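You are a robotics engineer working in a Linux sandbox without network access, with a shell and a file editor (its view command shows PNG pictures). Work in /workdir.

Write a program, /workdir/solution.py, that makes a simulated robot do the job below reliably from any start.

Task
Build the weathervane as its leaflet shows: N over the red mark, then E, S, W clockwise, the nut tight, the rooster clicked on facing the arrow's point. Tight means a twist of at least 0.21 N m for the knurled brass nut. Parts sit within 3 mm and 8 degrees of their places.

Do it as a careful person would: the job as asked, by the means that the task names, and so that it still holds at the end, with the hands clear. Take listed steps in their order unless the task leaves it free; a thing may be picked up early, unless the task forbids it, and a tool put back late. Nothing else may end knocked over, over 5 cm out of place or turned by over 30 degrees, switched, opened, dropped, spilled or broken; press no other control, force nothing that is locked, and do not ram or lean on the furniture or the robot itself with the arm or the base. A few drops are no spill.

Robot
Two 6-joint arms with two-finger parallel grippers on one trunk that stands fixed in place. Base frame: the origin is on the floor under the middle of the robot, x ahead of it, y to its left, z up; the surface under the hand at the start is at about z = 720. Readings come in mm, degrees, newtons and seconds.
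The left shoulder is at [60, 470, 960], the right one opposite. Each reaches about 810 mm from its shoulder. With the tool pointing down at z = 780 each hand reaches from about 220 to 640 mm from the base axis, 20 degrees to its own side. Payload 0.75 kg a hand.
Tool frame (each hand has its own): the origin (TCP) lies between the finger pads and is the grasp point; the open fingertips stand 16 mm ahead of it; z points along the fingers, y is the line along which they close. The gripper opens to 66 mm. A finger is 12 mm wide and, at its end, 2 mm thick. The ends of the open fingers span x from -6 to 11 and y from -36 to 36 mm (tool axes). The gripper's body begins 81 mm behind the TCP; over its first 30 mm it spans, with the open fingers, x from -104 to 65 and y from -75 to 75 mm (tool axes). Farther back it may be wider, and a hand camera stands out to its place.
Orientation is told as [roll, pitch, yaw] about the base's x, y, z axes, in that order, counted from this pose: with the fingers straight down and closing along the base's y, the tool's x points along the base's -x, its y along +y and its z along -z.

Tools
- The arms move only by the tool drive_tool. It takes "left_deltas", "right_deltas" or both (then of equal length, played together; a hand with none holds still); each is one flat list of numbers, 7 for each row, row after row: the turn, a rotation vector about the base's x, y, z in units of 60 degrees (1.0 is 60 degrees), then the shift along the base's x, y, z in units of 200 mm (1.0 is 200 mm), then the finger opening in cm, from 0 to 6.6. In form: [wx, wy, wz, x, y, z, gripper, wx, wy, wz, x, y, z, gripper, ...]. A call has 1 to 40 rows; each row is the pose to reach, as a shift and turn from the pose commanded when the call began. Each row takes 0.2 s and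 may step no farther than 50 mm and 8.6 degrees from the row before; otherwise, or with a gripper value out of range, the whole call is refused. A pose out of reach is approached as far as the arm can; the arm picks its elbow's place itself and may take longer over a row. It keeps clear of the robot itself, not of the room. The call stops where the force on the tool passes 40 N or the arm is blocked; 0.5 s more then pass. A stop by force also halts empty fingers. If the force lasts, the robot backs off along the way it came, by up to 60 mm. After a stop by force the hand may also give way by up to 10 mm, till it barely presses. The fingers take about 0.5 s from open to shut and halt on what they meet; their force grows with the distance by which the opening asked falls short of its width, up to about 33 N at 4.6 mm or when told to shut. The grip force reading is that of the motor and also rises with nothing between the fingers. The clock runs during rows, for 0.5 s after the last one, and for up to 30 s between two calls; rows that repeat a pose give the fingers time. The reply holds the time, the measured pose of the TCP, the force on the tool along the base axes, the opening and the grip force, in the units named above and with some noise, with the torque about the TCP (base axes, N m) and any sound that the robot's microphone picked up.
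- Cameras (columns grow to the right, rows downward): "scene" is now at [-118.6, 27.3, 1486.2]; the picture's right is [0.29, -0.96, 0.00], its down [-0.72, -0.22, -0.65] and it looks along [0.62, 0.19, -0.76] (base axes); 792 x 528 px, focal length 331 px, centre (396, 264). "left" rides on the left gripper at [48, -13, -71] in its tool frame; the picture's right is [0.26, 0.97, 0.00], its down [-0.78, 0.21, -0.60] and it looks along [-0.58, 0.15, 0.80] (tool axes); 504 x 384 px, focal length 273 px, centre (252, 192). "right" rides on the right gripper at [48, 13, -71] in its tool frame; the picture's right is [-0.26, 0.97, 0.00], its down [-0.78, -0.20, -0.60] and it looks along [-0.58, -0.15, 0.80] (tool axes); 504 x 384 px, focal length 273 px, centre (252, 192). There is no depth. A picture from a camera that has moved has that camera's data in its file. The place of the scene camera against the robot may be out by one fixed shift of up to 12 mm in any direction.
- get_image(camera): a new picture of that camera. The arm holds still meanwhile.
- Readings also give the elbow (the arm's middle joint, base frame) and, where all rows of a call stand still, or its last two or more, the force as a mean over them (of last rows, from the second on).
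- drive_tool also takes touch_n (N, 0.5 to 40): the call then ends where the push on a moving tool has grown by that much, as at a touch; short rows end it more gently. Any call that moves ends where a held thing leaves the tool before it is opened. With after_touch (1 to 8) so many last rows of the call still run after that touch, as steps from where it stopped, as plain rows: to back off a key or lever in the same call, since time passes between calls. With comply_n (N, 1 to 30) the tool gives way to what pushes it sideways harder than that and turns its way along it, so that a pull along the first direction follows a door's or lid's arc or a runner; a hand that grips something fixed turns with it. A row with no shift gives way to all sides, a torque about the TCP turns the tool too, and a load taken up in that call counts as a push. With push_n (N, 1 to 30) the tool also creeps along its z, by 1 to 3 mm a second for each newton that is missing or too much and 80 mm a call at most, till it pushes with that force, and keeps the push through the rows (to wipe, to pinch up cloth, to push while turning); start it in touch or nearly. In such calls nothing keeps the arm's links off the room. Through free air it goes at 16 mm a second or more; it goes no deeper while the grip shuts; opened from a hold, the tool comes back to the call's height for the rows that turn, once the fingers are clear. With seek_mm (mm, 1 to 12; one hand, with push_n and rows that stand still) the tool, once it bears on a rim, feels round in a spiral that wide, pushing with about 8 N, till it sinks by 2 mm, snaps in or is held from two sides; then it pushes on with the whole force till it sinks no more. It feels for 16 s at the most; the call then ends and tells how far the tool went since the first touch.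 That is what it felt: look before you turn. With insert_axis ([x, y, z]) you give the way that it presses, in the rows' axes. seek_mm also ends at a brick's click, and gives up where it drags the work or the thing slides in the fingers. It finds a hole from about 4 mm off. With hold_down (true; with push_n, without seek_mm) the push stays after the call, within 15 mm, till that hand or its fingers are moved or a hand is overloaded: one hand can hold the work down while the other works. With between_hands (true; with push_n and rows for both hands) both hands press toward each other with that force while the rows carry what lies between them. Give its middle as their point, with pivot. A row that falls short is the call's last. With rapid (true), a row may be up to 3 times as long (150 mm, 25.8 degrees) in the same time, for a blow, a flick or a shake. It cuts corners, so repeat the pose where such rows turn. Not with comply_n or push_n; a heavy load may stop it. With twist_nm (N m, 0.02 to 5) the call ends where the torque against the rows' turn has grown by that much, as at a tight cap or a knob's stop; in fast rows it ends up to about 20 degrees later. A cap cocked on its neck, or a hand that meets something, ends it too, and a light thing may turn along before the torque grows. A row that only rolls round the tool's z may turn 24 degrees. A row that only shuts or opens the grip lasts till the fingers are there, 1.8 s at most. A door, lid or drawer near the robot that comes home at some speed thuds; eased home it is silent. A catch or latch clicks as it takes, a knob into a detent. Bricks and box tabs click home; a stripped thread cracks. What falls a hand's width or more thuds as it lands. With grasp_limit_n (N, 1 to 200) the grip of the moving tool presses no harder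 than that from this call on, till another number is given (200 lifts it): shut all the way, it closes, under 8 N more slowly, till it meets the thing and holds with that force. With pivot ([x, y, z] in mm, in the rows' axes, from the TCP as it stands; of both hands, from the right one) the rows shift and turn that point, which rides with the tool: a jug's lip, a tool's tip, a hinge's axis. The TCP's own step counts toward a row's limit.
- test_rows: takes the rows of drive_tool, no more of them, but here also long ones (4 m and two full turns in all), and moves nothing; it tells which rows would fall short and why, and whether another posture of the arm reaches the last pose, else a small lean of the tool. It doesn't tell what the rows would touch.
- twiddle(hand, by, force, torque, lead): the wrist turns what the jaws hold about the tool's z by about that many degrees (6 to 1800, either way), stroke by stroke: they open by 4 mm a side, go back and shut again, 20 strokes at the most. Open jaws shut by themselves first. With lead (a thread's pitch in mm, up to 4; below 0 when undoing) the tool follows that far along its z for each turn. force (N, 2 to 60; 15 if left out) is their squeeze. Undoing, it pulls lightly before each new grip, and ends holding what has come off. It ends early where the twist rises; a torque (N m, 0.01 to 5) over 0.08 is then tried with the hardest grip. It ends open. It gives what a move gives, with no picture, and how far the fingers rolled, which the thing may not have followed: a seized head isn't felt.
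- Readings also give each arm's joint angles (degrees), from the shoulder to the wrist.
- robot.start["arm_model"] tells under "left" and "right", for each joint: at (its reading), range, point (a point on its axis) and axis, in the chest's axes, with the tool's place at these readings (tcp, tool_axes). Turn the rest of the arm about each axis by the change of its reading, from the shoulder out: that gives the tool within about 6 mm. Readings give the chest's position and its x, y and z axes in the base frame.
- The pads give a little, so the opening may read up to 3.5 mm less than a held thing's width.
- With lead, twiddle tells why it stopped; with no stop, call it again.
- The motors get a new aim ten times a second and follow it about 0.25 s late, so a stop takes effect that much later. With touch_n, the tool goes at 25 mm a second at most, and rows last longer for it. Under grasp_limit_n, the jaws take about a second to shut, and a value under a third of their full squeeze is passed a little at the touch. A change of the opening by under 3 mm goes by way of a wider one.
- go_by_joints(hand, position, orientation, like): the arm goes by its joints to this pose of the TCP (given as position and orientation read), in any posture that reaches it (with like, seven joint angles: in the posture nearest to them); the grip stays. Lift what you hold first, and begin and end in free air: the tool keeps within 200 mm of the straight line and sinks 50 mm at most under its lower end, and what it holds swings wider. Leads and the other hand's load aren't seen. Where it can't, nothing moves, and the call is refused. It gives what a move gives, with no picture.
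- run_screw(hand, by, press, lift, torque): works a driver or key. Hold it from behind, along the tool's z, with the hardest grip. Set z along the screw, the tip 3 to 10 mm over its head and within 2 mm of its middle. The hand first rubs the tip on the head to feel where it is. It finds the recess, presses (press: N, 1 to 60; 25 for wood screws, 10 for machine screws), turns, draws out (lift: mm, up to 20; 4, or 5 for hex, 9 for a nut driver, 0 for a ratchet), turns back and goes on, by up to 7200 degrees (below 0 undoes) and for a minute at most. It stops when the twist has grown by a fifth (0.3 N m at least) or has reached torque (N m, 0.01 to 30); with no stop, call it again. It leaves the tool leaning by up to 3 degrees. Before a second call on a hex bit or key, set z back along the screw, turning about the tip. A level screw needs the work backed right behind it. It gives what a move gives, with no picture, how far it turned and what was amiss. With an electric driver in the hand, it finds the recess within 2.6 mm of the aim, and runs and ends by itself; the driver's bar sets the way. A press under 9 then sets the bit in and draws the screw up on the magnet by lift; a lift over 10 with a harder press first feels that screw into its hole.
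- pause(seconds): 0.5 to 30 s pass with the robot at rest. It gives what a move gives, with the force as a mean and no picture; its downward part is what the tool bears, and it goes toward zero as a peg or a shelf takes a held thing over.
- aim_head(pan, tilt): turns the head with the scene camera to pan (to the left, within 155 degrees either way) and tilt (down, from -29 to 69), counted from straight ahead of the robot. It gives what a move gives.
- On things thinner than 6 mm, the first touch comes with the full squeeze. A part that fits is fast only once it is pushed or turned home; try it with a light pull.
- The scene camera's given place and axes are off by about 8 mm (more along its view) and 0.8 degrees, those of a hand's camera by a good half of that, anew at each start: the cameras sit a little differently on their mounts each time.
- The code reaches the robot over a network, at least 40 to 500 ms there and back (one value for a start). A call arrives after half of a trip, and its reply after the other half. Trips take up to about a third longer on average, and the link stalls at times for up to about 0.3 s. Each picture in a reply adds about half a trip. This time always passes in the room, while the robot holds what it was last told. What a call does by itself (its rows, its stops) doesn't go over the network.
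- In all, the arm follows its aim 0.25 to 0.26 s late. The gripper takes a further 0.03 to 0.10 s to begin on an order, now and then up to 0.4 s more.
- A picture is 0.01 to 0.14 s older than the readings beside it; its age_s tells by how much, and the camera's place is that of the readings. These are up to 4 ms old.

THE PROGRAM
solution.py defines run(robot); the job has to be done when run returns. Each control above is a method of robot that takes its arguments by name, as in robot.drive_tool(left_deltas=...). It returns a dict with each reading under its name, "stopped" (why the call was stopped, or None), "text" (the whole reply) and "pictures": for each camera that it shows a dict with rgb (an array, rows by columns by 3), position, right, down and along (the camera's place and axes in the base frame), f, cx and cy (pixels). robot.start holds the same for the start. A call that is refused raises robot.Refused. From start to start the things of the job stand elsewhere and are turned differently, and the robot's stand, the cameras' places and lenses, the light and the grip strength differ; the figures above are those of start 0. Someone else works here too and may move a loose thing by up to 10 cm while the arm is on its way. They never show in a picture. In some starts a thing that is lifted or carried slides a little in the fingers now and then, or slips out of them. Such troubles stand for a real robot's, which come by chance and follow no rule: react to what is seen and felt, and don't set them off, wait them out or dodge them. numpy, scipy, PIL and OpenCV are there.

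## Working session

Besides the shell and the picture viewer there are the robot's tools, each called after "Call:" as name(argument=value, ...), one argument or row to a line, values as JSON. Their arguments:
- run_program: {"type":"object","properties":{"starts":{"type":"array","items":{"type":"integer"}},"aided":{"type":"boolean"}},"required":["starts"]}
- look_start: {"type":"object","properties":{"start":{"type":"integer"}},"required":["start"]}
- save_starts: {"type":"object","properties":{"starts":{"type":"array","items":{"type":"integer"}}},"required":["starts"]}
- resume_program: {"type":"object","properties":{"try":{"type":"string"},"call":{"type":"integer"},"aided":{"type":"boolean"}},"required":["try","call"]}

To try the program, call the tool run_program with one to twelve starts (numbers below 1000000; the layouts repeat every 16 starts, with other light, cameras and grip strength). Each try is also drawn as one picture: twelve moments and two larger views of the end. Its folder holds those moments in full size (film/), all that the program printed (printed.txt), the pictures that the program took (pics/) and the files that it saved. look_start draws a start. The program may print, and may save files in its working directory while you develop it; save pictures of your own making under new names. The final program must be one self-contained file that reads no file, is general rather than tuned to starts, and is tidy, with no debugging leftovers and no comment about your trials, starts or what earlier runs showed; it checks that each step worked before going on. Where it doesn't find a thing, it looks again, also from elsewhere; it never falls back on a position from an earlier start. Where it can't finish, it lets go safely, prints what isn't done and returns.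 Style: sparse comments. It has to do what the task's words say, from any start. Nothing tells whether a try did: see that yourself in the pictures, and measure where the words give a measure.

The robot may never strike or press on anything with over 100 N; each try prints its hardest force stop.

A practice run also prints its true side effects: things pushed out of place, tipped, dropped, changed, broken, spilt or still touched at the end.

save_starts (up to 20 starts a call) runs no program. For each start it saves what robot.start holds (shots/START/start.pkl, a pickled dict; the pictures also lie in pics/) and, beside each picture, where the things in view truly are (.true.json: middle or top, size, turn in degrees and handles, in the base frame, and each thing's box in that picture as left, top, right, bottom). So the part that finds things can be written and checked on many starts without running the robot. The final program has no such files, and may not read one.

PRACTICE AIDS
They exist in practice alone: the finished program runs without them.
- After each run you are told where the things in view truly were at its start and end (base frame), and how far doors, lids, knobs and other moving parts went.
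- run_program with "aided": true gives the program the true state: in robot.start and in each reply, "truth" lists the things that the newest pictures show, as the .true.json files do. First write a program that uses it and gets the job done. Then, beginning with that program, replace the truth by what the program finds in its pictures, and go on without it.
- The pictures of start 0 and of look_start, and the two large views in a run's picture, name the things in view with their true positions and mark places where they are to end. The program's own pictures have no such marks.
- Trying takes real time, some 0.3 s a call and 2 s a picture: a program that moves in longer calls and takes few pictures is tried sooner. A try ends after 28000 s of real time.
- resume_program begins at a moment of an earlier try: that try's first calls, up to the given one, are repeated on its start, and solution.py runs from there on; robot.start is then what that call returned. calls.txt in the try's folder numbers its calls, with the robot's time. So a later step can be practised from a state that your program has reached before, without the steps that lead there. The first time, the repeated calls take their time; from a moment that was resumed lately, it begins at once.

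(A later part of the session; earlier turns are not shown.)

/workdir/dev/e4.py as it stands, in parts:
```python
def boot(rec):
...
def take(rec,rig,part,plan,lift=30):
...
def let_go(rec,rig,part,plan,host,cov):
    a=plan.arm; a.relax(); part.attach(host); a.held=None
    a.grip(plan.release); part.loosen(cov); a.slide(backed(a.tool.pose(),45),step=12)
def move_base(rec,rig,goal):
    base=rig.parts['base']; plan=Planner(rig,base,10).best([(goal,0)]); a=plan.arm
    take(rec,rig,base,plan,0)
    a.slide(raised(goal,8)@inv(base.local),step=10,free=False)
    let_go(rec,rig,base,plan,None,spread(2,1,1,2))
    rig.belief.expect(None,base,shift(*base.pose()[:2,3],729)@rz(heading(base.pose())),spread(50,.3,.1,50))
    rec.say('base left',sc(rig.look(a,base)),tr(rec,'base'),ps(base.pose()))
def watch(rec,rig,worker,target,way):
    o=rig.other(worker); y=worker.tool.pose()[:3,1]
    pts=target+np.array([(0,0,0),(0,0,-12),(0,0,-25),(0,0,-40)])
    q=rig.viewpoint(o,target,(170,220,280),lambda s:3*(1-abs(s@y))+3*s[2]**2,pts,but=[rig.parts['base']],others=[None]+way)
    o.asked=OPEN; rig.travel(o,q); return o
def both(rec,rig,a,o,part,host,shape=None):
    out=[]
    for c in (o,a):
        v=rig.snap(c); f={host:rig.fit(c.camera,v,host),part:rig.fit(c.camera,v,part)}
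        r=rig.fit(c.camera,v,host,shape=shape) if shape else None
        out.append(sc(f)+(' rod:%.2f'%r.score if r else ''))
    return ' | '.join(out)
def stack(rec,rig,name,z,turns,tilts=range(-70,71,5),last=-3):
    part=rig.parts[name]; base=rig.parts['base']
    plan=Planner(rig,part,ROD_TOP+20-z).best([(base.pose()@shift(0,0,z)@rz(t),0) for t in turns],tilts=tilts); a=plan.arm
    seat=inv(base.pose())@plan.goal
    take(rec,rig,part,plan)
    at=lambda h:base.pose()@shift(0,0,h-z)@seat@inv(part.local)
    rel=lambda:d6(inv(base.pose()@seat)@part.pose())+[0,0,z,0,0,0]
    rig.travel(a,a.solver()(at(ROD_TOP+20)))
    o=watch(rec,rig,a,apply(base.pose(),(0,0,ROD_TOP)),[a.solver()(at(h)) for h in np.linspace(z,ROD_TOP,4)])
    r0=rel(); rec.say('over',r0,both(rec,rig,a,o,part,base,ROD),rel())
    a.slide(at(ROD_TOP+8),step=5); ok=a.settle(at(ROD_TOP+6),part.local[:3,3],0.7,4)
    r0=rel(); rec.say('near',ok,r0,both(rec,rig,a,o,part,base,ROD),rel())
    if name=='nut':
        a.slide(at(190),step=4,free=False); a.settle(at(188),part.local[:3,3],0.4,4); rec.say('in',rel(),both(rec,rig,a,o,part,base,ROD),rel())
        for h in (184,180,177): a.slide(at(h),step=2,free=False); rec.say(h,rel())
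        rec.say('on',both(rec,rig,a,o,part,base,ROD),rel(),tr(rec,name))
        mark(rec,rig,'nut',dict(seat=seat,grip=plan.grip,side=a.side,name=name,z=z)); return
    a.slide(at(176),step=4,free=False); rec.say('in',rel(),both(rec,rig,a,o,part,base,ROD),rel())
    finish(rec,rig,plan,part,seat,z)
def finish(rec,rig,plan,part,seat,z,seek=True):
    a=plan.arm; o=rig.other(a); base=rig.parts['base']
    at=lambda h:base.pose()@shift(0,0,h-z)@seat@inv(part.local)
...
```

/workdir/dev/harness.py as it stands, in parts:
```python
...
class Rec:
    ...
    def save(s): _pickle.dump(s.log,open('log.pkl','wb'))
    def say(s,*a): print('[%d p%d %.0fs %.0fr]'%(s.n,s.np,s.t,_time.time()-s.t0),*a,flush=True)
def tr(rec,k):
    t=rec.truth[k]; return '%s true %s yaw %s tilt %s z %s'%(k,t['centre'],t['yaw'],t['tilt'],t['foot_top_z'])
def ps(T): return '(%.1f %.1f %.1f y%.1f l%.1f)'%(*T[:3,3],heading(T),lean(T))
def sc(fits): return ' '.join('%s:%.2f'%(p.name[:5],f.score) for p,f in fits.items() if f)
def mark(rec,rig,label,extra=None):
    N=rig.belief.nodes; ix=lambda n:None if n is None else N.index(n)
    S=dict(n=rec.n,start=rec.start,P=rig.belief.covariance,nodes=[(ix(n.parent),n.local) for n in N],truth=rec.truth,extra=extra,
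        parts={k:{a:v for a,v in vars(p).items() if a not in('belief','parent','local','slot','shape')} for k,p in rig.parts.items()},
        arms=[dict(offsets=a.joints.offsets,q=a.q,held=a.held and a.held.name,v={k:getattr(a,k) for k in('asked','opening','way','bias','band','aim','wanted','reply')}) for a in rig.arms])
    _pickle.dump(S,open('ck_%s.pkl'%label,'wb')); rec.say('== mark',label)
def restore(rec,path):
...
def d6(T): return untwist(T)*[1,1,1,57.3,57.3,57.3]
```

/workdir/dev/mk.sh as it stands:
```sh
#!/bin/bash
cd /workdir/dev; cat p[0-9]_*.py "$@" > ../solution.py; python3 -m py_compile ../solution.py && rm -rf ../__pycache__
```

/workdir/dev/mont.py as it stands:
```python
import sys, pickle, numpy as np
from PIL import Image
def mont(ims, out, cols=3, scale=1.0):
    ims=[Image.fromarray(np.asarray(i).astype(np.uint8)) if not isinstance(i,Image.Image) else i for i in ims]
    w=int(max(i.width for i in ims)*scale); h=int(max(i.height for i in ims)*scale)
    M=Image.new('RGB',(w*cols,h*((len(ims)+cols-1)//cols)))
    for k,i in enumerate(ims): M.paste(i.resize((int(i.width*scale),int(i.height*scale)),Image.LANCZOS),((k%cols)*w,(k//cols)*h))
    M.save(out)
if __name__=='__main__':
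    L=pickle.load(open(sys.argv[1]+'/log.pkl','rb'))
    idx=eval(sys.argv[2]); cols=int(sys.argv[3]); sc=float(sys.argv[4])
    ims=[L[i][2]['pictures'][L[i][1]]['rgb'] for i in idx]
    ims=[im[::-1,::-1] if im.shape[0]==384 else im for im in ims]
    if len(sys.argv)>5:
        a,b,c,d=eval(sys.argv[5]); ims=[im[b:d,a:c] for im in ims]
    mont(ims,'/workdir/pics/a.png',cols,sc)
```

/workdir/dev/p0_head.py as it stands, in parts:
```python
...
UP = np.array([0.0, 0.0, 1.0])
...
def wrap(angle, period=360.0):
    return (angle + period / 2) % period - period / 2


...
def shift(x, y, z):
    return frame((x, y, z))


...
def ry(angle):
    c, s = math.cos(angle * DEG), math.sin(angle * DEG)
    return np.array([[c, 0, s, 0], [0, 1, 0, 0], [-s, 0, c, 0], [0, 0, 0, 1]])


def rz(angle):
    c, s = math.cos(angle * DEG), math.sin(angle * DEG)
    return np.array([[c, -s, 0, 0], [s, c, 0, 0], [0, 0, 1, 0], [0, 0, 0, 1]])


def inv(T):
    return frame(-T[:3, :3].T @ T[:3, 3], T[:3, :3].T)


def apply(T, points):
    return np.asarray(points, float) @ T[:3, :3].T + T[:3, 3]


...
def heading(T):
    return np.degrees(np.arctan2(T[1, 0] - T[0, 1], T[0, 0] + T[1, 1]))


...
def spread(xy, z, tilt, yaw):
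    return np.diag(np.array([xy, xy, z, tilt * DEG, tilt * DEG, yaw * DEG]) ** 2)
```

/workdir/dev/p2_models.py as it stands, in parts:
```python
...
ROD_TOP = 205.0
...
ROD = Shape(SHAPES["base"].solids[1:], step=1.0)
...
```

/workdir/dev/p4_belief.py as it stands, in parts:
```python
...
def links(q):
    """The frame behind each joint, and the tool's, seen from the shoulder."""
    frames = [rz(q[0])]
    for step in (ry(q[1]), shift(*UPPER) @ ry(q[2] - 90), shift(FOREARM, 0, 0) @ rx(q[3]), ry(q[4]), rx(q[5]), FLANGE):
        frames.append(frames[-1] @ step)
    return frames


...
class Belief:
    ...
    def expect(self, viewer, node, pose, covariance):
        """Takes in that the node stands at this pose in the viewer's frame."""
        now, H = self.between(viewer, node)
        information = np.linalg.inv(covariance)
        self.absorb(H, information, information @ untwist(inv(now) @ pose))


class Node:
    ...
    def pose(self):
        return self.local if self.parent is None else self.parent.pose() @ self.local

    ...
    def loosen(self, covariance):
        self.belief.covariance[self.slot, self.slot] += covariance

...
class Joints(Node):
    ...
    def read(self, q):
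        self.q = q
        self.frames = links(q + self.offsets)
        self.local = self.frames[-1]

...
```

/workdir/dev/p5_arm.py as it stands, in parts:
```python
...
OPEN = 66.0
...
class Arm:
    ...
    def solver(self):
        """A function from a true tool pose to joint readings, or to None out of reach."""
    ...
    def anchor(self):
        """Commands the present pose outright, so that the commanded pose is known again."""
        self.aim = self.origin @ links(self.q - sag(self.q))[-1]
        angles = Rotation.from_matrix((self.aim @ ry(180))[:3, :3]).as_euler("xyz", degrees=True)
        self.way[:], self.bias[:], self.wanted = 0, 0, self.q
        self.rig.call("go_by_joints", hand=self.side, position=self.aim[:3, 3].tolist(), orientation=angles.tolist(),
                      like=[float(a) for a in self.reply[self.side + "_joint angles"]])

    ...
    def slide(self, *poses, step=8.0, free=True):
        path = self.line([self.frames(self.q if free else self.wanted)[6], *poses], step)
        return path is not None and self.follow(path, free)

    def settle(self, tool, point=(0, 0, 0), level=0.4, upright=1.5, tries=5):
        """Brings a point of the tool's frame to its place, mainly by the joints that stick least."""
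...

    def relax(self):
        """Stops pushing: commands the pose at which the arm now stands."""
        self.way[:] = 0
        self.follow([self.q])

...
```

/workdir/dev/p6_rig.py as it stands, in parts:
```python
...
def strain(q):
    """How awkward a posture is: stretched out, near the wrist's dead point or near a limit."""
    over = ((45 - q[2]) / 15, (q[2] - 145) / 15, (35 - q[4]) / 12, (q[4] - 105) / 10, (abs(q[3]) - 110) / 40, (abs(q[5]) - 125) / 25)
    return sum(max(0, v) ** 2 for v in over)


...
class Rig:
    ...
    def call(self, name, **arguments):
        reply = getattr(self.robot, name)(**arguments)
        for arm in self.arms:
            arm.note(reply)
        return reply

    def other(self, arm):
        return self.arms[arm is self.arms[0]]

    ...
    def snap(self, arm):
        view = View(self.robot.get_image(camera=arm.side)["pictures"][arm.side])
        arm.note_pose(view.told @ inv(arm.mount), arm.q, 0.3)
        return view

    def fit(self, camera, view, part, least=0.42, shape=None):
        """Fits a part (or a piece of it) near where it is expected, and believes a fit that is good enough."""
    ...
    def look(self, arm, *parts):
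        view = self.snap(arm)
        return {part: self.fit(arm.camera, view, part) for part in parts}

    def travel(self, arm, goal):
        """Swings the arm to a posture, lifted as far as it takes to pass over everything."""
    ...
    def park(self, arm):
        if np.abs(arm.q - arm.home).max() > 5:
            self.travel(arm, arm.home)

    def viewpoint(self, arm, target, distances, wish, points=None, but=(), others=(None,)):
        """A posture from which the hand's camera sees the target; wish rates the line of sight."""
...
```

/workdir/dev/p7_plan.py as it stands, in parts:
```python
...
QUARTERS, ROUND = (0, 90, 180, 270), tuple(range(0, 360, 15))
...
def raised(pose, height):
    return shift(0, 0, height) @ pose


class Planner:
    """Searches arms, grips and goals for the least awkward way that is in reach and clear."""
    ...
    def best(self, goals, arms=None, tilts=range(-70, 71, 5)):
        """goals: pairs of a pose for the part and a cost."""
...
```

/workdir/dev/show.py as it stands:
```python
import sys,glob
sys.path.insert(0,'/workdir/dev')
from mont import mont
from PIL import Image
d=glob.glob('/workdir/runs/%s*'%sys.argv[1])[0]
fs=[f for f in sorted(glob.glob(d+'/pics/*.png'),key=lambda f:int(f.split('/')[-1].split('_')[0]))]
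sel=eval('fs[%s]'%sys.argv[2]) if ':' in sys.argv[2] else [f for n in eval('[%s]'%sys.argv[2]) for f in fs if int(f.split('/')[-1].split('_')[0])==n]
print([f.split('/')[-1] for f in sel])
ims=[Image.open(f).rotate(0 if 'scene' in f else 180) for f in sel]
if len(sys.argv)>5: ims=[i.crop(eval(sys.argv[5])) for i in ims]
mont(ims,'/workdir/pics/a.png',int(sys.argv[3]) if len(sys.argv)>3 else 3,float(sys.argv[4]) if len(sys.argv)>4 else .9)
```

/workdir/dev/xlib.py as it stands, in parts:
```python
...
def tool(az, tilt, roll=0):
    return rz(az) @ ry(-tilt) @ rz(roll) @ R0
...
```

```bash
cd /workdir; head -14 runs/015_start0/printed.txt | cut -c1-420; python3 dev/show.py 015 -6: 3 0.95
```

```text
[66 p0 138s 10r] off [ -1.   -1.2 170.3  -0.    0.3  -0.1] [ -0.2  -1.1 165.8  -0.1   0.   -0.1]
['t: 146.9', 'the left tool went since the first touch: [0.2, 0.1, -80.9]'] ['stopped', 'text', 't', 'the left tool went since the first touch', 'chest position', 'chest axes', 'head pan, tilt', 'truth', 'pictures']
[69 p2 147s 32r] sought [ 0.2 -0.1 85.1  0.1 -1.   0.5] base:0.62 cupol:0.87 rod:0.59 | base:0.75 cupol:0.87 rod:0.73 [ 0.7 -0.1 83.6 -0.3 -0.8  0.4] cupola true [362.0, 17.0, 840.0] yaw -2.0 tilt 1 z [813.0, 866.0]
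[71 p2 152s 44r] up [ -0.3   0.7 173.2   0.1   0.4  -0.2]
[77 p2 159s 59r] off [  0.1   1.3 166.8  -0.3  -0.    0. ] [  0.9   0.8 164.4  -0.4  -0.4  -0.1]
['t: 171.8'] ['stopped', 'text', 't', 'chest position', 'chest axes', 'head pan, tilt', 'truth', 'pictures']
[80 p4 172s 97r] sought [ 0.9  0.6 86.   0.  -1.1 -0.1] base:0.65 cupol:0.86 rod:0.62 | base:0.74 cupol:0.88 rod:0.73 [ 0.9  0.2 85.8 -0.1 -1.  -0.2] cupola true [362.0, 17.0, 842.0] yaw -2.0 tilt 1 z [815.0, 869.0]
[82 p4 177s 111r] up [  1.3   1.9 172.6   0.1   0.1   0.2]
[88 p4 184s 123r] off [  0.7   0.2 166.5   0.1   0.2  -0.1] [  2.1  -0.9 165.4  -0.3  -0.3  -0.2]
['t: 197.1', 'the left tool went since the first touch: [-1.1, 1.1, -44.9]'] ['stopped', 'text', 't', 'the left tool went since the first touch', 'chest position', 'chest axes', 'head pan, tilt', 'truth', 'pictures']
[91 p6 197s 156r] sought [  1.7  -0.3 120.8  -0.7  -1.6  -0.2] base:0.70 cupol:0.83 rod:0.68 | base:0.69 cupol:0.87 rod:0.70 [  1.1  -0.3 119.8  -0.7  -1.2  -0. ] cupola true [362.0, 17.0, 876.0] yaw -2.0 tilt 2 z [849.0, 903.0]
[93 p6 201s 165r] up [ -0.8   1.6 172.6   0.4   0.4  -0. ]
[97 p6 206s 173r] peck True [ -0.1  -0.  166.5  -0.   -0.    0. ] [  0.3   0.2 160.5  -0.1  -0.1   0.2]
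[98 p6 212s 186r] down [ 0.6 -0.4 19.  -0.  -0.1 -0.4] [-6.3, 15.5, 10.4]
['171_right.png', '172_left.png', '177_right.png', '178_left.png', '184_right.png', '185_left.png']
```

View /workdir/pics/a.png

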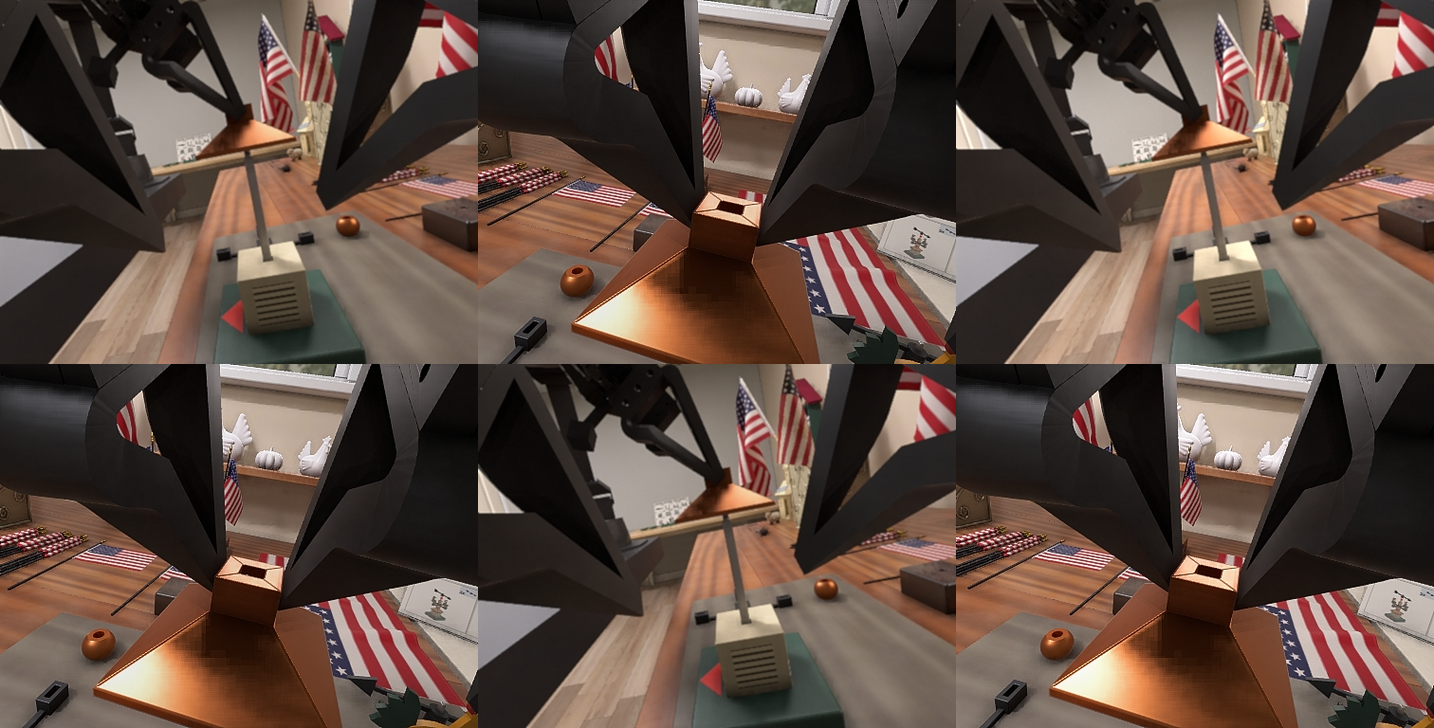

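```bash
cd /workdir/dev
python3 - <<'E'
s=open('p5_arm.py').read()
s=s.replace('''    def relax(self):''','''    def press(self, force, **options):
        """Lets the robot push the tool straight down by feel; rows that stand still keep it at that."""
        down = (self.origin @ links(self.q)[-1])[:3, :3] @ self.tool.pose()[:3, :3].T @ -UP * 0 - UP
        rows = [0, 0, 0, 0, 0, 0, self.asked / 10] * 2
        reply = self.rig.call("drive_tool", **{self.side + "_deltas": rows}, push_n=force, insert_axis=down.tolist(), **options)
        self.anchor()
        return reply

    def relax(self):''').replace("        down = (self.origin @ links(self.q)[-1])[:3, :3] @ self.tool.pose()[:3, :3].T @ -UP * 0 - UP\n","").replace("insert_axis=down.tolist()","insert_axis=[0, 0, -1]")
open('p5_arm.py','w').write(s)
s=open('e4.py').read()
s=s[:s.index("def move_base")]+'''
def move_base(rec,rig,goal):
    base=rig.parts['base']; plan=Planner(rig,base,10).best([(goal,0)]); a=plan.arm
    take(rec,rig,base,plan,0); aim=goal
    for k in range(4):
        a.slide(raised(aim,8)@inv(base.local),step=10,free=False)
        miss=(goal-base.pose())[:2,3]; turn=wrap(heading(goal)-heading(base.pose())); rec.say('drag',miss,turn,a.reply[a.side+'_force'])
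        if np.hypot(*miss)<5 and abs(turn)<3: break
        aim=shift(*0.8*miss,0)@aim@rz(0.8*turn)
    let_go(rec,rig,base,plan,None,spread(2,1,1,2))
    rig.belief.expect(None,base,shift(*base.pose()[:2,3],729)@rz(heading(base.pose())),spread(50,.3,.1,50))
    rec.say('base left',sc(rig.look(a,base)),tr(rec,'base'),ps(base.pose()))
def watch(rec,rig,worker,target,way,part,host):
    o=rig.other(worker); y=worker.tool.pose()[:3,1]
    pts=target+np.array([(0,0,3),(0,0,0),(0,0,-5),(0,0,-12)])
    q=rig.viewpoint(o,target,(170,220,280,350),lambda s:3*(1-abs(s@y))+3*s[2]**2,pts,but=[host,part],others=[None]+way)
    o.asked=OPEN; rig.travel(o,q); return o
def both(rec,rig,a,o,part,host):
    out=[]
    for c in (o,a):
        v=rig.snap(c); f={host:rig.fit(c.camera,v,host),part:rig.fit(c.camera,v,part)}
        r=rig.fit(c.camera,v,host,shape=ROD) if host.name=='base' else None
        out.append(sc(f)+(' rod:%.2f'%r.score if r else ''))
    return ' | '.join(out)
def txt(r): return [l for l in r['text'].split('\\n') if not l.startswith(('left','right','chest','head'))]
def mount(rec,rig,name,host,seats,gates,tilts=range(-70,71,5),press=3,release=True):
    part=rig.parts[name]; host=rig.parts[host]
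    plan=Planner(rig,part,gates[0]+20).best([(host.pose()@s,0) for s in seats],tilts=tilts); a=plan.arm
    seat=inv(host.pose())@plan.goal
    take(rec,rig,part,plan)
    at=lambda h:host.pose()@raised(seat,h)@inv(part.local)
    rel=lambda:d6(inv(host.pose()@seat)@part.pose())
    rig.travel(a,a.solver()(at(gates[0]+20)))
    o=watch(rec,rig,a,apply(host.pose()@seat,(0,0,gates[0])),[a.solver()(at(h)) for h in np.linspace(0,gates[0],3)],part,host)
    r0=rel(); rec.say('over',r0,both(rec,rig,a,o,part,host),rel())
    a.slide(at(gates[0]+9),step=5); ok=a.settle(at(gates[0]+7),part.local[:3,3],0.7,4)
    r0=rel(); rec.say('near',ok,r0,both(rec,rig,a,o,part,host),rel())
    mark(rec,rig,name[:5]+'_near',dict(seat=seat,grip=plan.grip,side=a.side,name=name))
    for g in gates:
        a.slide(at(g+4),step=4,free=False); ok=a.settle(at(g+3.5),part.local[:3,3],0.4,3,3); r0=rel()
        a.slide(at(g-7),step=2,free=False); rec.say('gate',g,ok,r0,rel())
        if rel()[2]>g-3.5:
            r=a.press(4,seek_mm=3); rec.say('sought',txt(r),rel())
    a.slide(at(-press),step=6 if gates[0]>40 else 2,free=False); rec.say('down',rel(),a.reply[a.side+'_force'],tr(rec,name))
    if release:
        let_go(rec,rig,part,plan,host,spread(.7,2,1,3))
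        rec.say('left',both(rec,rig,a,o,part,host),rel(),tr(rec,name),tr(rec,host.name)); mark(rec,rig,name[:5])
    return plan,rel
def stack(rec,rig,name):
    z,turns={'cupola':(18,QUARTERS),'roof':(70,QUARTERS),'large ball':(104,ROUND),'cross':(132,QUARTERS),'small ball':(148,ROUND)}[name]
    mount(rec,rig,name,'base',[shift(0,0,z)@rz(t) for t in turns],[ROD_TOP-z,165.5-z])
def over_nut(rig,a,z,roll):
    return rig.parts['base'].pose()@shift(0,0,z)@rz(roll)@ry(180)@shift(0,0,-9)@a.tool.local@np.eye(4)
def screw(rec,rig,calls=3):
    nut,base=rig.parts['nut'],rig.parts['base']
    zn=lambda:(inv(base.pose())@nut.pose())[2,3]
    opts=[(strain(q)+abs(q[5])/300,k,roll) for k,a in enumerate(rig.arms) for roll in range(0,360,15) for q in [a.solver()(over_nut(rig,a,zn()+45,roll))] if q is not None]
    c,k,roll=min(opts); a=rig.arms[k]; o=rig.other(a); rig.park(o); a.asked=42
    rig.travel(a,a.solver()(over_nut(rig,a,zn()+45,roll)))
    o=watch(rec,rig,a,apply(nut.pose(),(0,0,7)),[a.solver()(over_nut(rig,a,zn(),roll))],nut,base)
    rec.say('screw',a.side,c,a.q,both(rec,rig,a,o,nut,base),zn())
    a.slide(over_nut(rig,a,zn()+14,roll),step=5)
    for n in range(calls):
        a.settle(over_nut(rig,a,zn()+10,roll),(0,0,9),0.5,1,4); rec.say('centred',d6(inv(over_nut(rig,a,zn()+10,roll))@a.tool.pose()),a.q)
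        mark(rec,rig,'screw%d'%n,dict(side=a.side,roll=roll))
        r=rig.call('twiddle',hand=a.side,by=360,force=15,torque=0.3,lead=1.5); print(txt(r),a.opening,a.q)
        a.asked=42; a.anchor(); nut.loosen(spread(.3,3,1,30))
        rec.say('turned',d6(inv(base.pose())@a.tool.pose())[:3],both(rec,rig,a,o,nut,base),zn(),tr(rec,'nut'),tr(rec,'base'))
'''
open('e4.py','w').write(s)
E
cat > m.py <<'E'
def run(robot):
    import os
    rec=Rec(robot); st=int(os.getcwd().split('start')[-1])
    try:
        rig=boot(rec); P=rig.parts; mark(rec,rig,'boot')
        if st in (0,7,5): move_base(rec,rig,shift(348,28,729)@rz(-90)); mark(rec,rig,'base')
        if st==0:
            for name in ('cupola','roof','large ball','cross','small ball'): stack(rec,rig,name)
        if st in (0,7):
            mount(rec,rig,'nut','base',[shift(0,0,182)@rz(t) for t in ROUND],[23])
            screw(rec,rig,2)
        if st==5:
            mount(rec,rig,'cross','base',[shift(0,0,18)@rz(t) for t in QUARTERS],[ROD_TOP-18,165.5-18])
            cross=P['cross']; turn=round(wrap(heading(P['base'].pose())-heading(cross.pose()))/90)*90
            for name,x,y,yaw in (('N',0,-1,90),('W',1,0,0),('S',0,1,90),('E',-1,0,0)):
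                mount(rec,rig,name,'cross',[rz(turn)@shift(66.1*x,66.1*y,4)@rz(yaw+f) for f in (0,180)],[12])
        if st==8:
            plan,rel=mount(rec,rig,'rooster','arrow',[shift(0,0,22.5)],[11.5],release=False); a=plan.arm; mark(rec,rig,'roo_down')
            for f in (5,10,15,20):
                r=a.press(f); rec.say('pressed',f,txt(r),rel(),sc(rig.look(a,P['rooster'])),tr(rec,'rooster'),tr(rec,'arrow'))
            a.slide(raised(a.tool.pose(),25)); rec.say('pulled',sc(rig.look(a,P['rooster'])),tr(rec,'rooster'),tr(rec,'arrow'))
    finally: rec.save()
E
./mk.sh harness.py e4.py m.py
```

```text
(no output)
```

Call:
run_program(
  starts=[0,7,5,8],
  aided=true,
)

```text
start 0: the program crashed; ended at 436 s after 212 calls; force stops 0; side effects: none; picture: runs/016_start0/film.png
truly, at the start (base frame, mm): weathervane base middle [490.0, 10.0, 831.0], turned -90.0 degrees; louvred cupola middle [555.0, 114.0, 755.0], turned 0.0 degrees; copper roof middle [555.0, 253.0, 746.0], turned -91.0 degrees; large copper ball middle [504.0, 182.0, 743.0], turned -177.0 degrees; compass cross middle [370.0, 180.0, 737.0], turned -90.0 degrees; small copper ball middle [267.0, -187.0, 730.0], turned -33.0 degrees; north letter middle [323.0, -120.0, 754.0], turned -90.0 degrees; east letter middle [385.0, -190.0, 754.0], turned -90.0 degrees; south letter middle [323.0, -190.0, 754.0], turned -90.0 degrees; west letter middle [385.0, -120.0, 754.0], turned -90.0 degrees; vane arrow middle [519.0, -204.0, 746.0], turned 76.0 degrees; knurled brass nut middle [351.0, -69.0, 736.0], turned -78.0 degrees; painted rooster middle [460.0, -149.0, 777.0], turned -90.0 degrees; grey parts board middle [420.0, 10.0, 730.0], turned -90.0 degrees
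truly, at the end (base frame, mm): weathervane base middle [353.0, 25.0, 831.0], turned -92.0 degrees; louvred cupola middle [353.0, 25.0, 775.0], turned -92.0 degrees; copper roof middle [352.0, 25.0, 818.0], turned -2.0 degrees; large copper ball middle [353.0, 25.0, 849.0], turned -62.0 degrees; compass cross middle [353.0, 25.0, 871.0], turned -92.0 degrees; small copper ball middle [353.0, 24.0, 889.0], turned 171.0 degrees; north letter middle [323.0, -120.0, 754.0], turned -90.0 degrees; east letter middle [385.0, -190.0, 754.0], turned -90.0 degrees; south letter middle [323.0, -190.0, 754.0], turned -90.0 degrees; west letter middle [385.0, -120.0, 754.0], turned -90.0 degrees; vane arrow middle [519.0, -204.0, 746.0], turned 76.0 degrees; knurled brass nut middle [351.0, -69.0, 736.0], turned -78.0 degrees; painted rooster middle [460.0, -149.0, 777.0], turned -90.0 degrees; grey parts board middle [420.0, 10.0, 730.0], turned -90.0 degrees; long-staffed vintage flag cloth middle [624.0, 555.0, 1067.0]; single flag base middle [640.0, 125.0, 741.0], turned -90.0 degrees
1s 501r] down [ 0.2  1.2  2.2  0.1 -0.3  0.1] [7.6, -13.5, 14.6] cross true [352.0, 24.0, 871.0] yaw -92.0 tilt 0 z [863.0, 879.0]
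[171 p46 335s 510r] left base:0.66 cross:0.64 rod:0.53 | base:0.72 cross:0.53 rod:0.65 [ 0.6  0.8 -2.3 -0.4 -2.2 -0.1] cross true [352.0, 24.0, 871.0] yaw -92.0 tilt 0 z [863.0, 879.0] base true [352.0, 25.0, 831.0] yaw -92.0 tilt 0 z [729.0, 934.0]
[171 p46 335s 510r] == mark cross
[182 p48 359s 541r] took small ball right tilt -15 small:0.83 err [-0.3  0.3 -0. ] calls 8 open 23.6 23.6 small:0.66 in hand [ 0.5  0.3  1.1 -0.2 -0.7  0.6]
[186 p50 374s 571r] over [-0.4  0.2 83.4  0.2 -0.5  0.4] base:0.76 small:0.94 rod:0.73 | base:0.64 small:0.65 rod:0.39 [ 0.7  3.4 82.8  0.4 -0.4 -0.1]
[194 p52 382s 585r] near False [ 0.5  1.7 68.6  1.2 -0.5 -0.2] base:0.79 small:0.97 rod:0.73 | base:0.65 small:0.59 [-0.1  4.1 68.3  1.2 -0.3 -0.3]
[194 p52 382s 585r] == mark small_near
[199 p52 388s 595r] gate 57.0 False [ 0.1 -0.5 63.6 -0.3 -0.4 -0.1] [-0.6  0.  51.6 -0.2  0.1  0. ]
[203 p52 395s 606r] gate 17.5 True [ 0.2 -0.1 22.9 -0.4 -0.   0.4] [ 0.4 -0.2 17.6 -0.7 -0.1 -0.1]
[205 p52 414s 669r] sought ['t: 413.1', 'the right tool went since the first touch: [3.4, 1.3, -2.2]'] [-2.1 -3.5  0.2 -0.4 -0.3  1.7]
[206 p52 415s 672r] down [-1.6 -1.8  0.1 -0.5  0.2  0.1] [15.3, 29.0, 1.3] small ball true [353.0, 24.0, 889.0] yaw 171.0 tilt 0 z [879.0, 899.0]
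[211 p54 419s 678r] left base:0.80 small:0.78 rod:0.73 | base:0.62 small:0.67 rod:0.44 [-1.2  0.8  1.7 -0.4  0.5 -0.1] small ball true [353.0, 24.0, 889.0] yaw 171.0 tilt 0 z [879.0, 899.0] base true [353.0, 25.0, 831.0] yaw -92.0 tilt 0 z [729.0, 934.0]
[211 p54 419s 678r] == mark small
Traceback (most recent call last):
  File "solution.py", line 1275, in run
    mount(rec,rig,'nut','base',[shift(0,0,182)@rz(t) for t in ROUND],[23])
    ~~~~~^^^^^^^^^^^^^^^^^^^^^^^^^^^^^^^^^^^^^^^^^^^^^^^^^^^^^^^^^^^^^^^^^
  File "solution.py", line 1227, in mount
    take(rec,rig,part,plan)
    ~~~~^^^^^^^^^^^^^^^^^^^
  File "solution.py", line 1186, in take
    rig.travel(a,a.solver()(tool(45))); n=rec.n
    ~~~~~~~~~~^^^^^^^^^^^^^^^^^^^^^^^^
  File "solution.py", line 971, in travel
    raise Trouble("the %s arm has no clear way" % arm.side)
<run_path>.Trouble: the right arm has no clear way

start 7: the program ran to its end; ended at 245 s after 90 calls; force stops 0; side effects: vane nut is still touched; picture: runs/016_start7/film.png
truly, at the start (base frame, mm): weathervane base middle [490.0, 10.0, 831.0], turned -90.0 degrees; louvred cupola middle [507.0, 219.0, 755.0], turned 83.0 degrees; copper roof middle [604.0, 239.0, 743.0], turned 30.0 degrees; large copper ball middle [537.0, 107.0, 743.0], turned 159.0 degrees; compass cross middle [370.0, 180.0, 737.0], turned -90.0 degrees; small copper ball middle [266.0, -248.0, 730.0], turned 42.0 degrees; north letter middle [323.0, -120.0, 754.0], turned -90.0 degrees; east letter middle [385.0, -190.0, 754.0], turned -90.0 degrees; south letter middle [323.0, -190.0, 754.0], turned -90.0 degrees; west letter middle [385.0, -120.0, 754.0], turned -90.0 degrees; vane arrow middle [531.0, -177.0, 746.0], turned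 94.0 degrees; knurled brass nut middle [452.0, -283.0, 727.0], turned -173.0 degrees; painted rooster middle [460.0, -149.0, 777.0], turned -90.0 degrees; grey parts board middle [420.0, 10.0, 730.0], turned -90.0 degrees; single flag base middle [640.0, 125.0, 741.0], turned -90.0 degrees
truly, at the end (base frame, mm): weathervane base middle [345.0, 33.0, 831.0], turned -92.0 degrees; louvred cupola middle [507.0, 219.0, 755.0], turned 83.0 degrees; copper roof middle [605.0, 242.0, 742.0], turned 34.0 degrees; large copper ball middle [537.0, 107.0, 743.0], turned 159.0 degrees; compass cross middle [370.0, 180.0, 737.0], turned -90.0 degrees; north letter middle [323.0, -120.0, 754.0], turned -90.0 degrees; east letter middle [385.0, -190.0, 754.0], turned -90.0 degrees; south letter middle [323.0, -190.0, 754.0], turned -90.0 degrees; west letter middle [385.0, -120.0, 754.0], turned -90.0 degrees; vane arrow middle [531.0, -177.0, 746.0], turned 94.0 degrees; knurled brass nut middle [345.0, 33.0, 911.0], turned -52.0 degrees; painted rooster middle [460.0, -149.0, 777.0], turned -90.0 degrees; grey parts board middle [420.0, 10.0, 730.0], turned -90.0 degrees; single flag base middle [640.0, 125.0, 741.0], turned -90.0 degrees
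mark base
[50 p16 115s 153r] took nut right tilt -10 nut:0.65 err [-0.2  0.2 -0.8] calls 7 open 26.8 26.8 nut:0.71 in hand [ 0.6 -0.3  0.5 -0.2  0.8 -2.3]
[55 p18 134s 179r] over [-0.4  0.6 44.5 -0.2 -0.1  0.2] base:0.77 nut:0.59 rod:0.80 | base:0.65 nut:0.66 rod:0.54 [-2.8  2.5 44.8  0.5 -0.7  0.4]
[63 p20 142s 192r] near False [ 0.  -1.1 23.   0.1  0.7  0.1] base:0.79 nut:0.57 rod:0.79 | base:0.69 nut:0.71 rod:0.73 [-1.6 -0.7 23.6  0.3  0.3 -0.2]
[63 p20 142s 192r] == mark nut_near
[66 p20 146s 199r] gate 23 True [-0.1  0.1 27.9  0.4  0.5 -0.1] [ 1.1 -0.4 15.8  0.1  0.1  0. ]
[67 p20 149s 204r] down [ 1.7  0.1 -5.2 -0.2 -0.2  0.1] [-6.5, -13.2, -3.6] nut true [345.0, 32.0, 912.0] yaw 107.0 tilt 0 z [905.0, 919.0]
[72 p22 154s 214r] left base:0.78 nut:0.55 rod:0.77 | base:0.66 nut:0.76 rod:0.49 [ 0.8  0.1 -5.6  1.7 -1.9 -0.6] nut true [346.0, 33.0, 912.0] yaw 107.0 tilt 0 z [905.0, 919.0] base true [345.0, 32.0, 831.0] yaw -92.0 tilt 0 z [729.0, 934.0]
[72 p22 154s 214r] == mark nut
[77 p24 175s 237r] screw left 0.0070349425498546034 [-56.2  34.6  57.5  -1.3  87.4   2.2] base:0.74 nut:0.44 rod:0.73 | base:0.73 nut:0.72 rod:0.75 176.36681828371013
[82 p24 183s 243r] centred [ 1.1  0.   4.2  0.1  0.9 -0.1] [-56.4  36.5  62.2  -1.3  82.1   2.3]
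[82 p24 183s 243r] == mark screw0
   !! 83 twiddle the arm has no room for the strokes ['fingers rolled: 153.0', 'strokes: 5', 'stopped: the arm has no room for the strokes']
['t: 214.4', 'fingers rolled: 153.0', 'strokes: 5', 'stopped: the arm has no room for the strokes'] 26.2 [-56.5  36.7  62.   -1.1  81.9 156.7]
[86 p26 215s 292r] turned [ -0.5  -0.8 189.3] base:0.75 nut:0.49 rod:0.73 | base:0.74 nut:0.73 rod:0.82 174.271886898229 nut true [345.0, 33.0, 911.0] yaw -51.0 tilt 0 z [904.0, 918.0] base true [345.0, 33.0, 831.0] yaw -92.0 tilt 0 z [729.0, 934.0]
[86 p26 215s 292r] centred [  0.1   0.1   3.3   0.9   0.3 154.4] [-56.5  36.7  62.   -1.   82.  156.9]
[86 p26 215s 292r] == mark screw1
   !! 87 twiddle the arm has no room for the strokes ['fingers rolled: 3.0', 'strokes: 3', 'stopped: the arm has no room for the strokes']
['t: 243.6', 'fingers rolled: 3.0', 'strokes: 3', 'stopped: the arm has no room for the strokes'] 27.0 [-56.9  36.7  62.4  -0.3  81.6 166.6]
[90 p28 244s 339r] turned [  0.1  -0.5 188.3] base:0.76 nut:0.46 rod:0.76 | base:0.75 nut:0.70 rod:0.82 172.72278653668047 nut true [345.0, 33.0, 911.0] yaw -52.0 tilt 0 z [904.0, 918.0] base true [345.0, 33.0, 831.0] yaw -92.0 tilt 0 z [729.0, 934.0]

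start 5: the program crashed; ended at 117 s after 53 calls; force stops 0; side effects: vane cross is still touched; picture: runs/016_start5/film.png
truly, at the start (base frame, mm): weathervane base middle [486.0, 16.0, 831.0], turned -89.0 degrees; louvred cupola middle [505.0, 137.0, 755.0], turned -89.0 degrees; copper roof middle [589.0, 258.0, 742.0], turned 91.0 degrees; large copper ball middle [494.0, 237.0, 743.0], turned -88.0 degrees; compass cross middle [365.0, 185.0, 737.0], turned -89.0 degrees; small copper ball middle [313.0, -50.0, 739.0], turned 78.0 degrees; north letter middle [321.0, -115.0, 754.0], turned -89.0 degrees; east letter middle [383.0, -185.0, 754.0], turned -89.0 degrees; south letter middle [321.0, -185.0, 754.0], turned -89.0 degrees; west letter middle [383.0, -115.0, 754.0], turned -89.0 degrees; vane arrow middle [523.0, -143.0, 746.0], turned -89.0 degrees; knurled brass nut middle [414.0, -245.0, 736.0], turned 10.0 degrees; painted rooster middle [458.0, -143.0, 777.0], turned -89.0 degrees; grey parts board middle [416.0, 16.0, 730.0], turned -89.0 degrees; single flag base middle [640.0, 125.0, 741.0], turned -90.0 degrees
truly, at the end (base frame, mm): weathervane base middle [348.0, 27.0, 831.0], turned -91.0 degrees; louvred cupola middle [505.0, 137.0, 755.0], turned -89.0 degrees; copper roof middle [589.0, 258.0, 742.0], turned 91.0 degrees; large copper ball middle [494.0, 237.0, 743.0], turned -88.0 degrees; compass cross middle [350.0, 27.0, 962.0], turned -90.0 degrees; small copper ball middle [309.0, -52.0, 739.0], turned 91.0 degrees; north letter middle [321.0, -115.0, 754.0], turned -89.0 degrees; east letter middle [383.0, -185.0, 754.0], turned -89.0 degrees; south letter middle [321.0, -185.0, 754.0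], turned -89.0 degrees; west letter middle [383.0, -115.0, 754.0], turned -89.0 degrees; vane arrow middle [523.0, -143.0, 746.0], turned -87.0 degrees; knurled brass nut middle [414.0, -245.0, 736.0], turned 10.0 degrees; painted rooster middle [458.0, -143.0, 777.0], turned -89.0 degrees; grey parts board middle [416.0, 16.0, 730.0], turned -89.0 degrees; single flag base middle [640.0, 125.0, 741.0], turned -90.0 degrees
[ 0.   0.1  0.1  0.2 -1.7 -0.5] [-0.1  7.6  1.9  0.2 -0.   0. ] [-5.7 -0.4  2.3  0.4 -0.1  0. ]
[-0.3  0.4  0.4  0.9 -1.1 -2.9] [-4.2  1.  -3.6  0.1 -0.2  0.4] [-1.  -1.7  3.6  0.3  0.  -0. ]
[27 p11 64s 81r] == mark boot
[36 p13 81s 101r] took base right tilt 50 base:0.72 err [0.1 0.6 0.1] calls 7 open 7.9 7.9 base:0.66 in hand [ 0.1  0.2 -0.5  0.4 -0.1  0.4]
[37 p13 85s 109r] drag [-13.9  11.6] 1.8299541083760573 [14.6, 19.6, -15.9]
[38 p13 86s 112r] drag [-2.   5.3] 1.0512827317971585 [4.5, -12.3, 1.6]
[39 p13 87s 114r] drag [-0.4  1.9] 0.4463863377168309 [2.0, -11.7, 4.5]
[43 p14 91s 121r] base left base:0.68 base true [348.0, 27.0, 831.0] yaw -91.0 tilt 0 z [729.0, 934.0] (349.9 26.5 729.2 y-90.1 l0.0)
[43 p14 91s 121r] == mark base
[52 p16 112s 145r] took cross left tilt -50 cross:0.64 err [ 0.1 -0.7  0.5] calls 6 open 23.2 23.2 cross:0.74 in hand [0.  0.2 0.4 0.2 0.  0.3]
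Traceback (most recent call last):
  File "solution.py", line 1278, in run
    mount(rec,rig,'cross','base',[shift(0,0,18)@rz(t) for t in QUARTERS],[ROD_TOP-18,165.5-18])
    ~~~~~^^^^^^^^^^^^^^^^^^^^^^^^^^^^^^^^^^^^^^^^^^^^^^^^^^^^^^^^^^^^^^^^^^^^^^^^^^^^^^^^^^^^^^
  File "solution.py", line 1231, in mount
    o=watch(rec,rig,a,apply(host.pose()@seat,(0,0,gates[0])),[a.solver()(at(h)) for h in np.linspace(0,gates[0],3)],part,host)
  File "solution.py", line 1214, in watch
    o.asked=OPEN; rig.travel(o,q); return o
                  ~~~~~~~~~~^^^^^
  File "solution.py", line 971, in travel
    raise Trouble("the %s arm has no clear way" % arm.side)
<run_path>.Trouble: the right arm has no clear way

start 8: the program ran to its end; ended at 119 s after 58 calls; force stops 0; side effects: vane rooster is still touched; picture: runs/016_start8/film.png
truly, at the start (base frame, mm): weathervane base middle [481.0, 12.0, 831.0], turned -89.0 degrees; louvred cupola middle [498.0, 132.0, 755.0], turned -89.0 degrees; copper roof middle [555.0, 237.0, 745.0], turned 166.0 degrees; large copper ball middle [572.0, 135.0, 734.0], turned 172.0 degrees; compass cross middle [357.0, 179.0, 737.0], turned -89.0 degrees; small copper ball middle [495.0, -95.0, 739.0], turned -163.0 degrees; north letter middle [317.0, -122.0, 754.0], turned -89.0 degrees; east letter middle [381.0, -191.0, 754.0], turned -89.0 degrees; south letter middle [319.0, -192.0, 754.0], turned -89.0 degrees; west letter middle [379.0, -121.0, 754.0], turned -89.0 degrees; vane arrow middle [290.0, -130.0, 746.0], turned 89.0 degrees; knurled brass nut middle [356.0, 26.0, 736.0], turned -47.0 degrees; painted rooster middle [455.0, -148.0, 777.0], turned -89.0 degrees; grey parts board middle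 [411.0, 10.0, 730.0], turned -89.0 degrees; single flag base middle [640.0, 125.0, 741.0], turned -90.0 degrees
truly, at the end (base frame, mm): weathervane base middle [481.0, 12.0, 831.0], turned -89.0 degrees; louvred cupola middle [498.0, 132.0, 755.0], turned -89.0 degrees; copper roof middle [555.0, 237.0, 745.0], turned 166.0 degrees; large copper ball middle [572.0, 135.0, 734.0], turned 172.0 degrees; compass cross middle [357.0, 179.0, 737.0], turned -89.0 degrees; small copper ball middle [495.0, -95.0, 739.0], turned -163.0 degrees; north letter middle [317.0, -122.0, 754.0], turned -89.0 degrees; east letter middle [381.0, -191.0, 754.0], turned -89.0 degrees; south letter middle [319.0, -192.0, 754.0], turned -89.0 degrees; west letter middle [379.0, -121.0, 754.0], turned -89.0 degrees; vane arrow middle [299.0, -121.0, 770.0], turned 90.0 degrees; knurled brass nut middle [356.0, 26.0, 736.0], turned -47.0 degrees; painted rooster middle [297.0, -127.0, 825.0], turned 89.0 degrees; grey parts board middle [411.0, 10.0, 730.0], turned -89.0 degrees; single flag base middle [640.0, 125.0, 741.0], turned -90.0 degrees
[ 0.1  0.2  0.1  0.1  0.7 -0.6] [  0.6   2.7 -12.   -0.2  -0.1  -0.2] [ 3.3 -0.5  2.4  0.1 -0.1  0. ]
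[ 0.4  0.2  0.  -0.7 -1.1  1. ] [-3.9 -0.6 -5.1  0.6 -0.   0.2] [-4.6  0.  -0.   0.  -0.2  0. ]
[27 p11 69s 79r] == mark boot
[34 p13 81s 94r] took rooster right tilt 0 roost:0.67 err [-0.  -0.1 -0.3] calls 5 open 5.7 5.7 roost:0.66 in hand [ 1.3 -0.1  1.  -0.2  0.1 -0. ]
[38 p15 99s 118r] over [-1.5  2.6 29.1  0.2  0.2  0.2] arrow:0.77 roost:0.76 | arrow:0.89 roost:0.63 [-3.5  1.7 29.4  0.3  0.1  0.1]
[41 p17 101s 124r] near True [ 0.5 -0.2 20.2  0.   0.2  0.2] arrow:0.76 roost:0.77 | arrow:0.77 roost:0.62 [-0.2 -1.6 20.5  0.1  0.1  0.3]
[41 p17 101s 124r] == mark roost_near
[43 p17 106s 129r] gate 11.5 True [-0.2  0.2 14.5 -0.2 -0.1 -0.2] [-0.4  0.5  4.  -0.2  0.  -0.1]
   !! 44 drive_tool None ['heard: snap']
[44 p17 107s 134r] down [ 0.9 -0.1  1.1 -0.4 -0.3 -0.1] [-0.5, 0.0, 15.8] rooster true [290.0, -136.0, 800.0] yaw 89.0 tilt 0 z [752.0, 848.0]
[44 p17 107s 134r] == mark roo_down
[47 p18 110s 139r] pressed 5 ['t: 108.5'] [-0.5  0.5  1.  -0.2  0.  -0.1] roost:0.65 rooster true [290.0, -136.0, 800.0] yaw 89.0 tilt 0 z [752.0, 848.0] arrow true [290.0, -131.0, 746.0] yaw 89.0 tilt 0 z [729.0, 763.0]
[50 p19 112s 145r] pressed 10 ['t: 111.0'] [ 2.9 -1.8  0.8 -0.7 -0.7 -0.1] roost:0.64 rooster true [292.0, -134.0, 800.0] yaw 89.0 tilt 1 z [752.0, 849.0] arrow true [292.0, -128.0, 746.0] yaw 89.0 tilt 1 z [728.0, 763.0]
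[53 p20 114s 150r] pressed 15 ['t: 113.4'] [ 7.3 -4.5  0.9 -1.3 -1.7 -0.2] roost:0.52 rooster true [294.0, -130.0, 800.0] yaw 89.0 tilt 0 z [752.0, 848.0] arrow true [294.0, -125.0, 746.0] yaw 89.0 tilt 0 z [729.0, 763.0]
[56 p21 117s 157r] pressed 20 ['t: 115.8'] [11.1 -6.8  0.8 -1.6 -2.4 -0.2] roost:0.41 rooster true [297.0, -126.0, 800.0] yaw 89.0 tilt 1 z [752.0, 849.0] arrow true [298.0, -121.0, 746.0] yaw 89.0 tilt 1 z [729.0, 763.0]
[58 p22 119s 162r] pulled roost:0.48 rooster true [297.0, -127.0, 825.0] yaw 89.0 tilt 2 z [776.0, 873.0] arrow true [299.0, -121.0, 770.0] yaw 90.0 tilt 2 z [753.0, 787.0]
```

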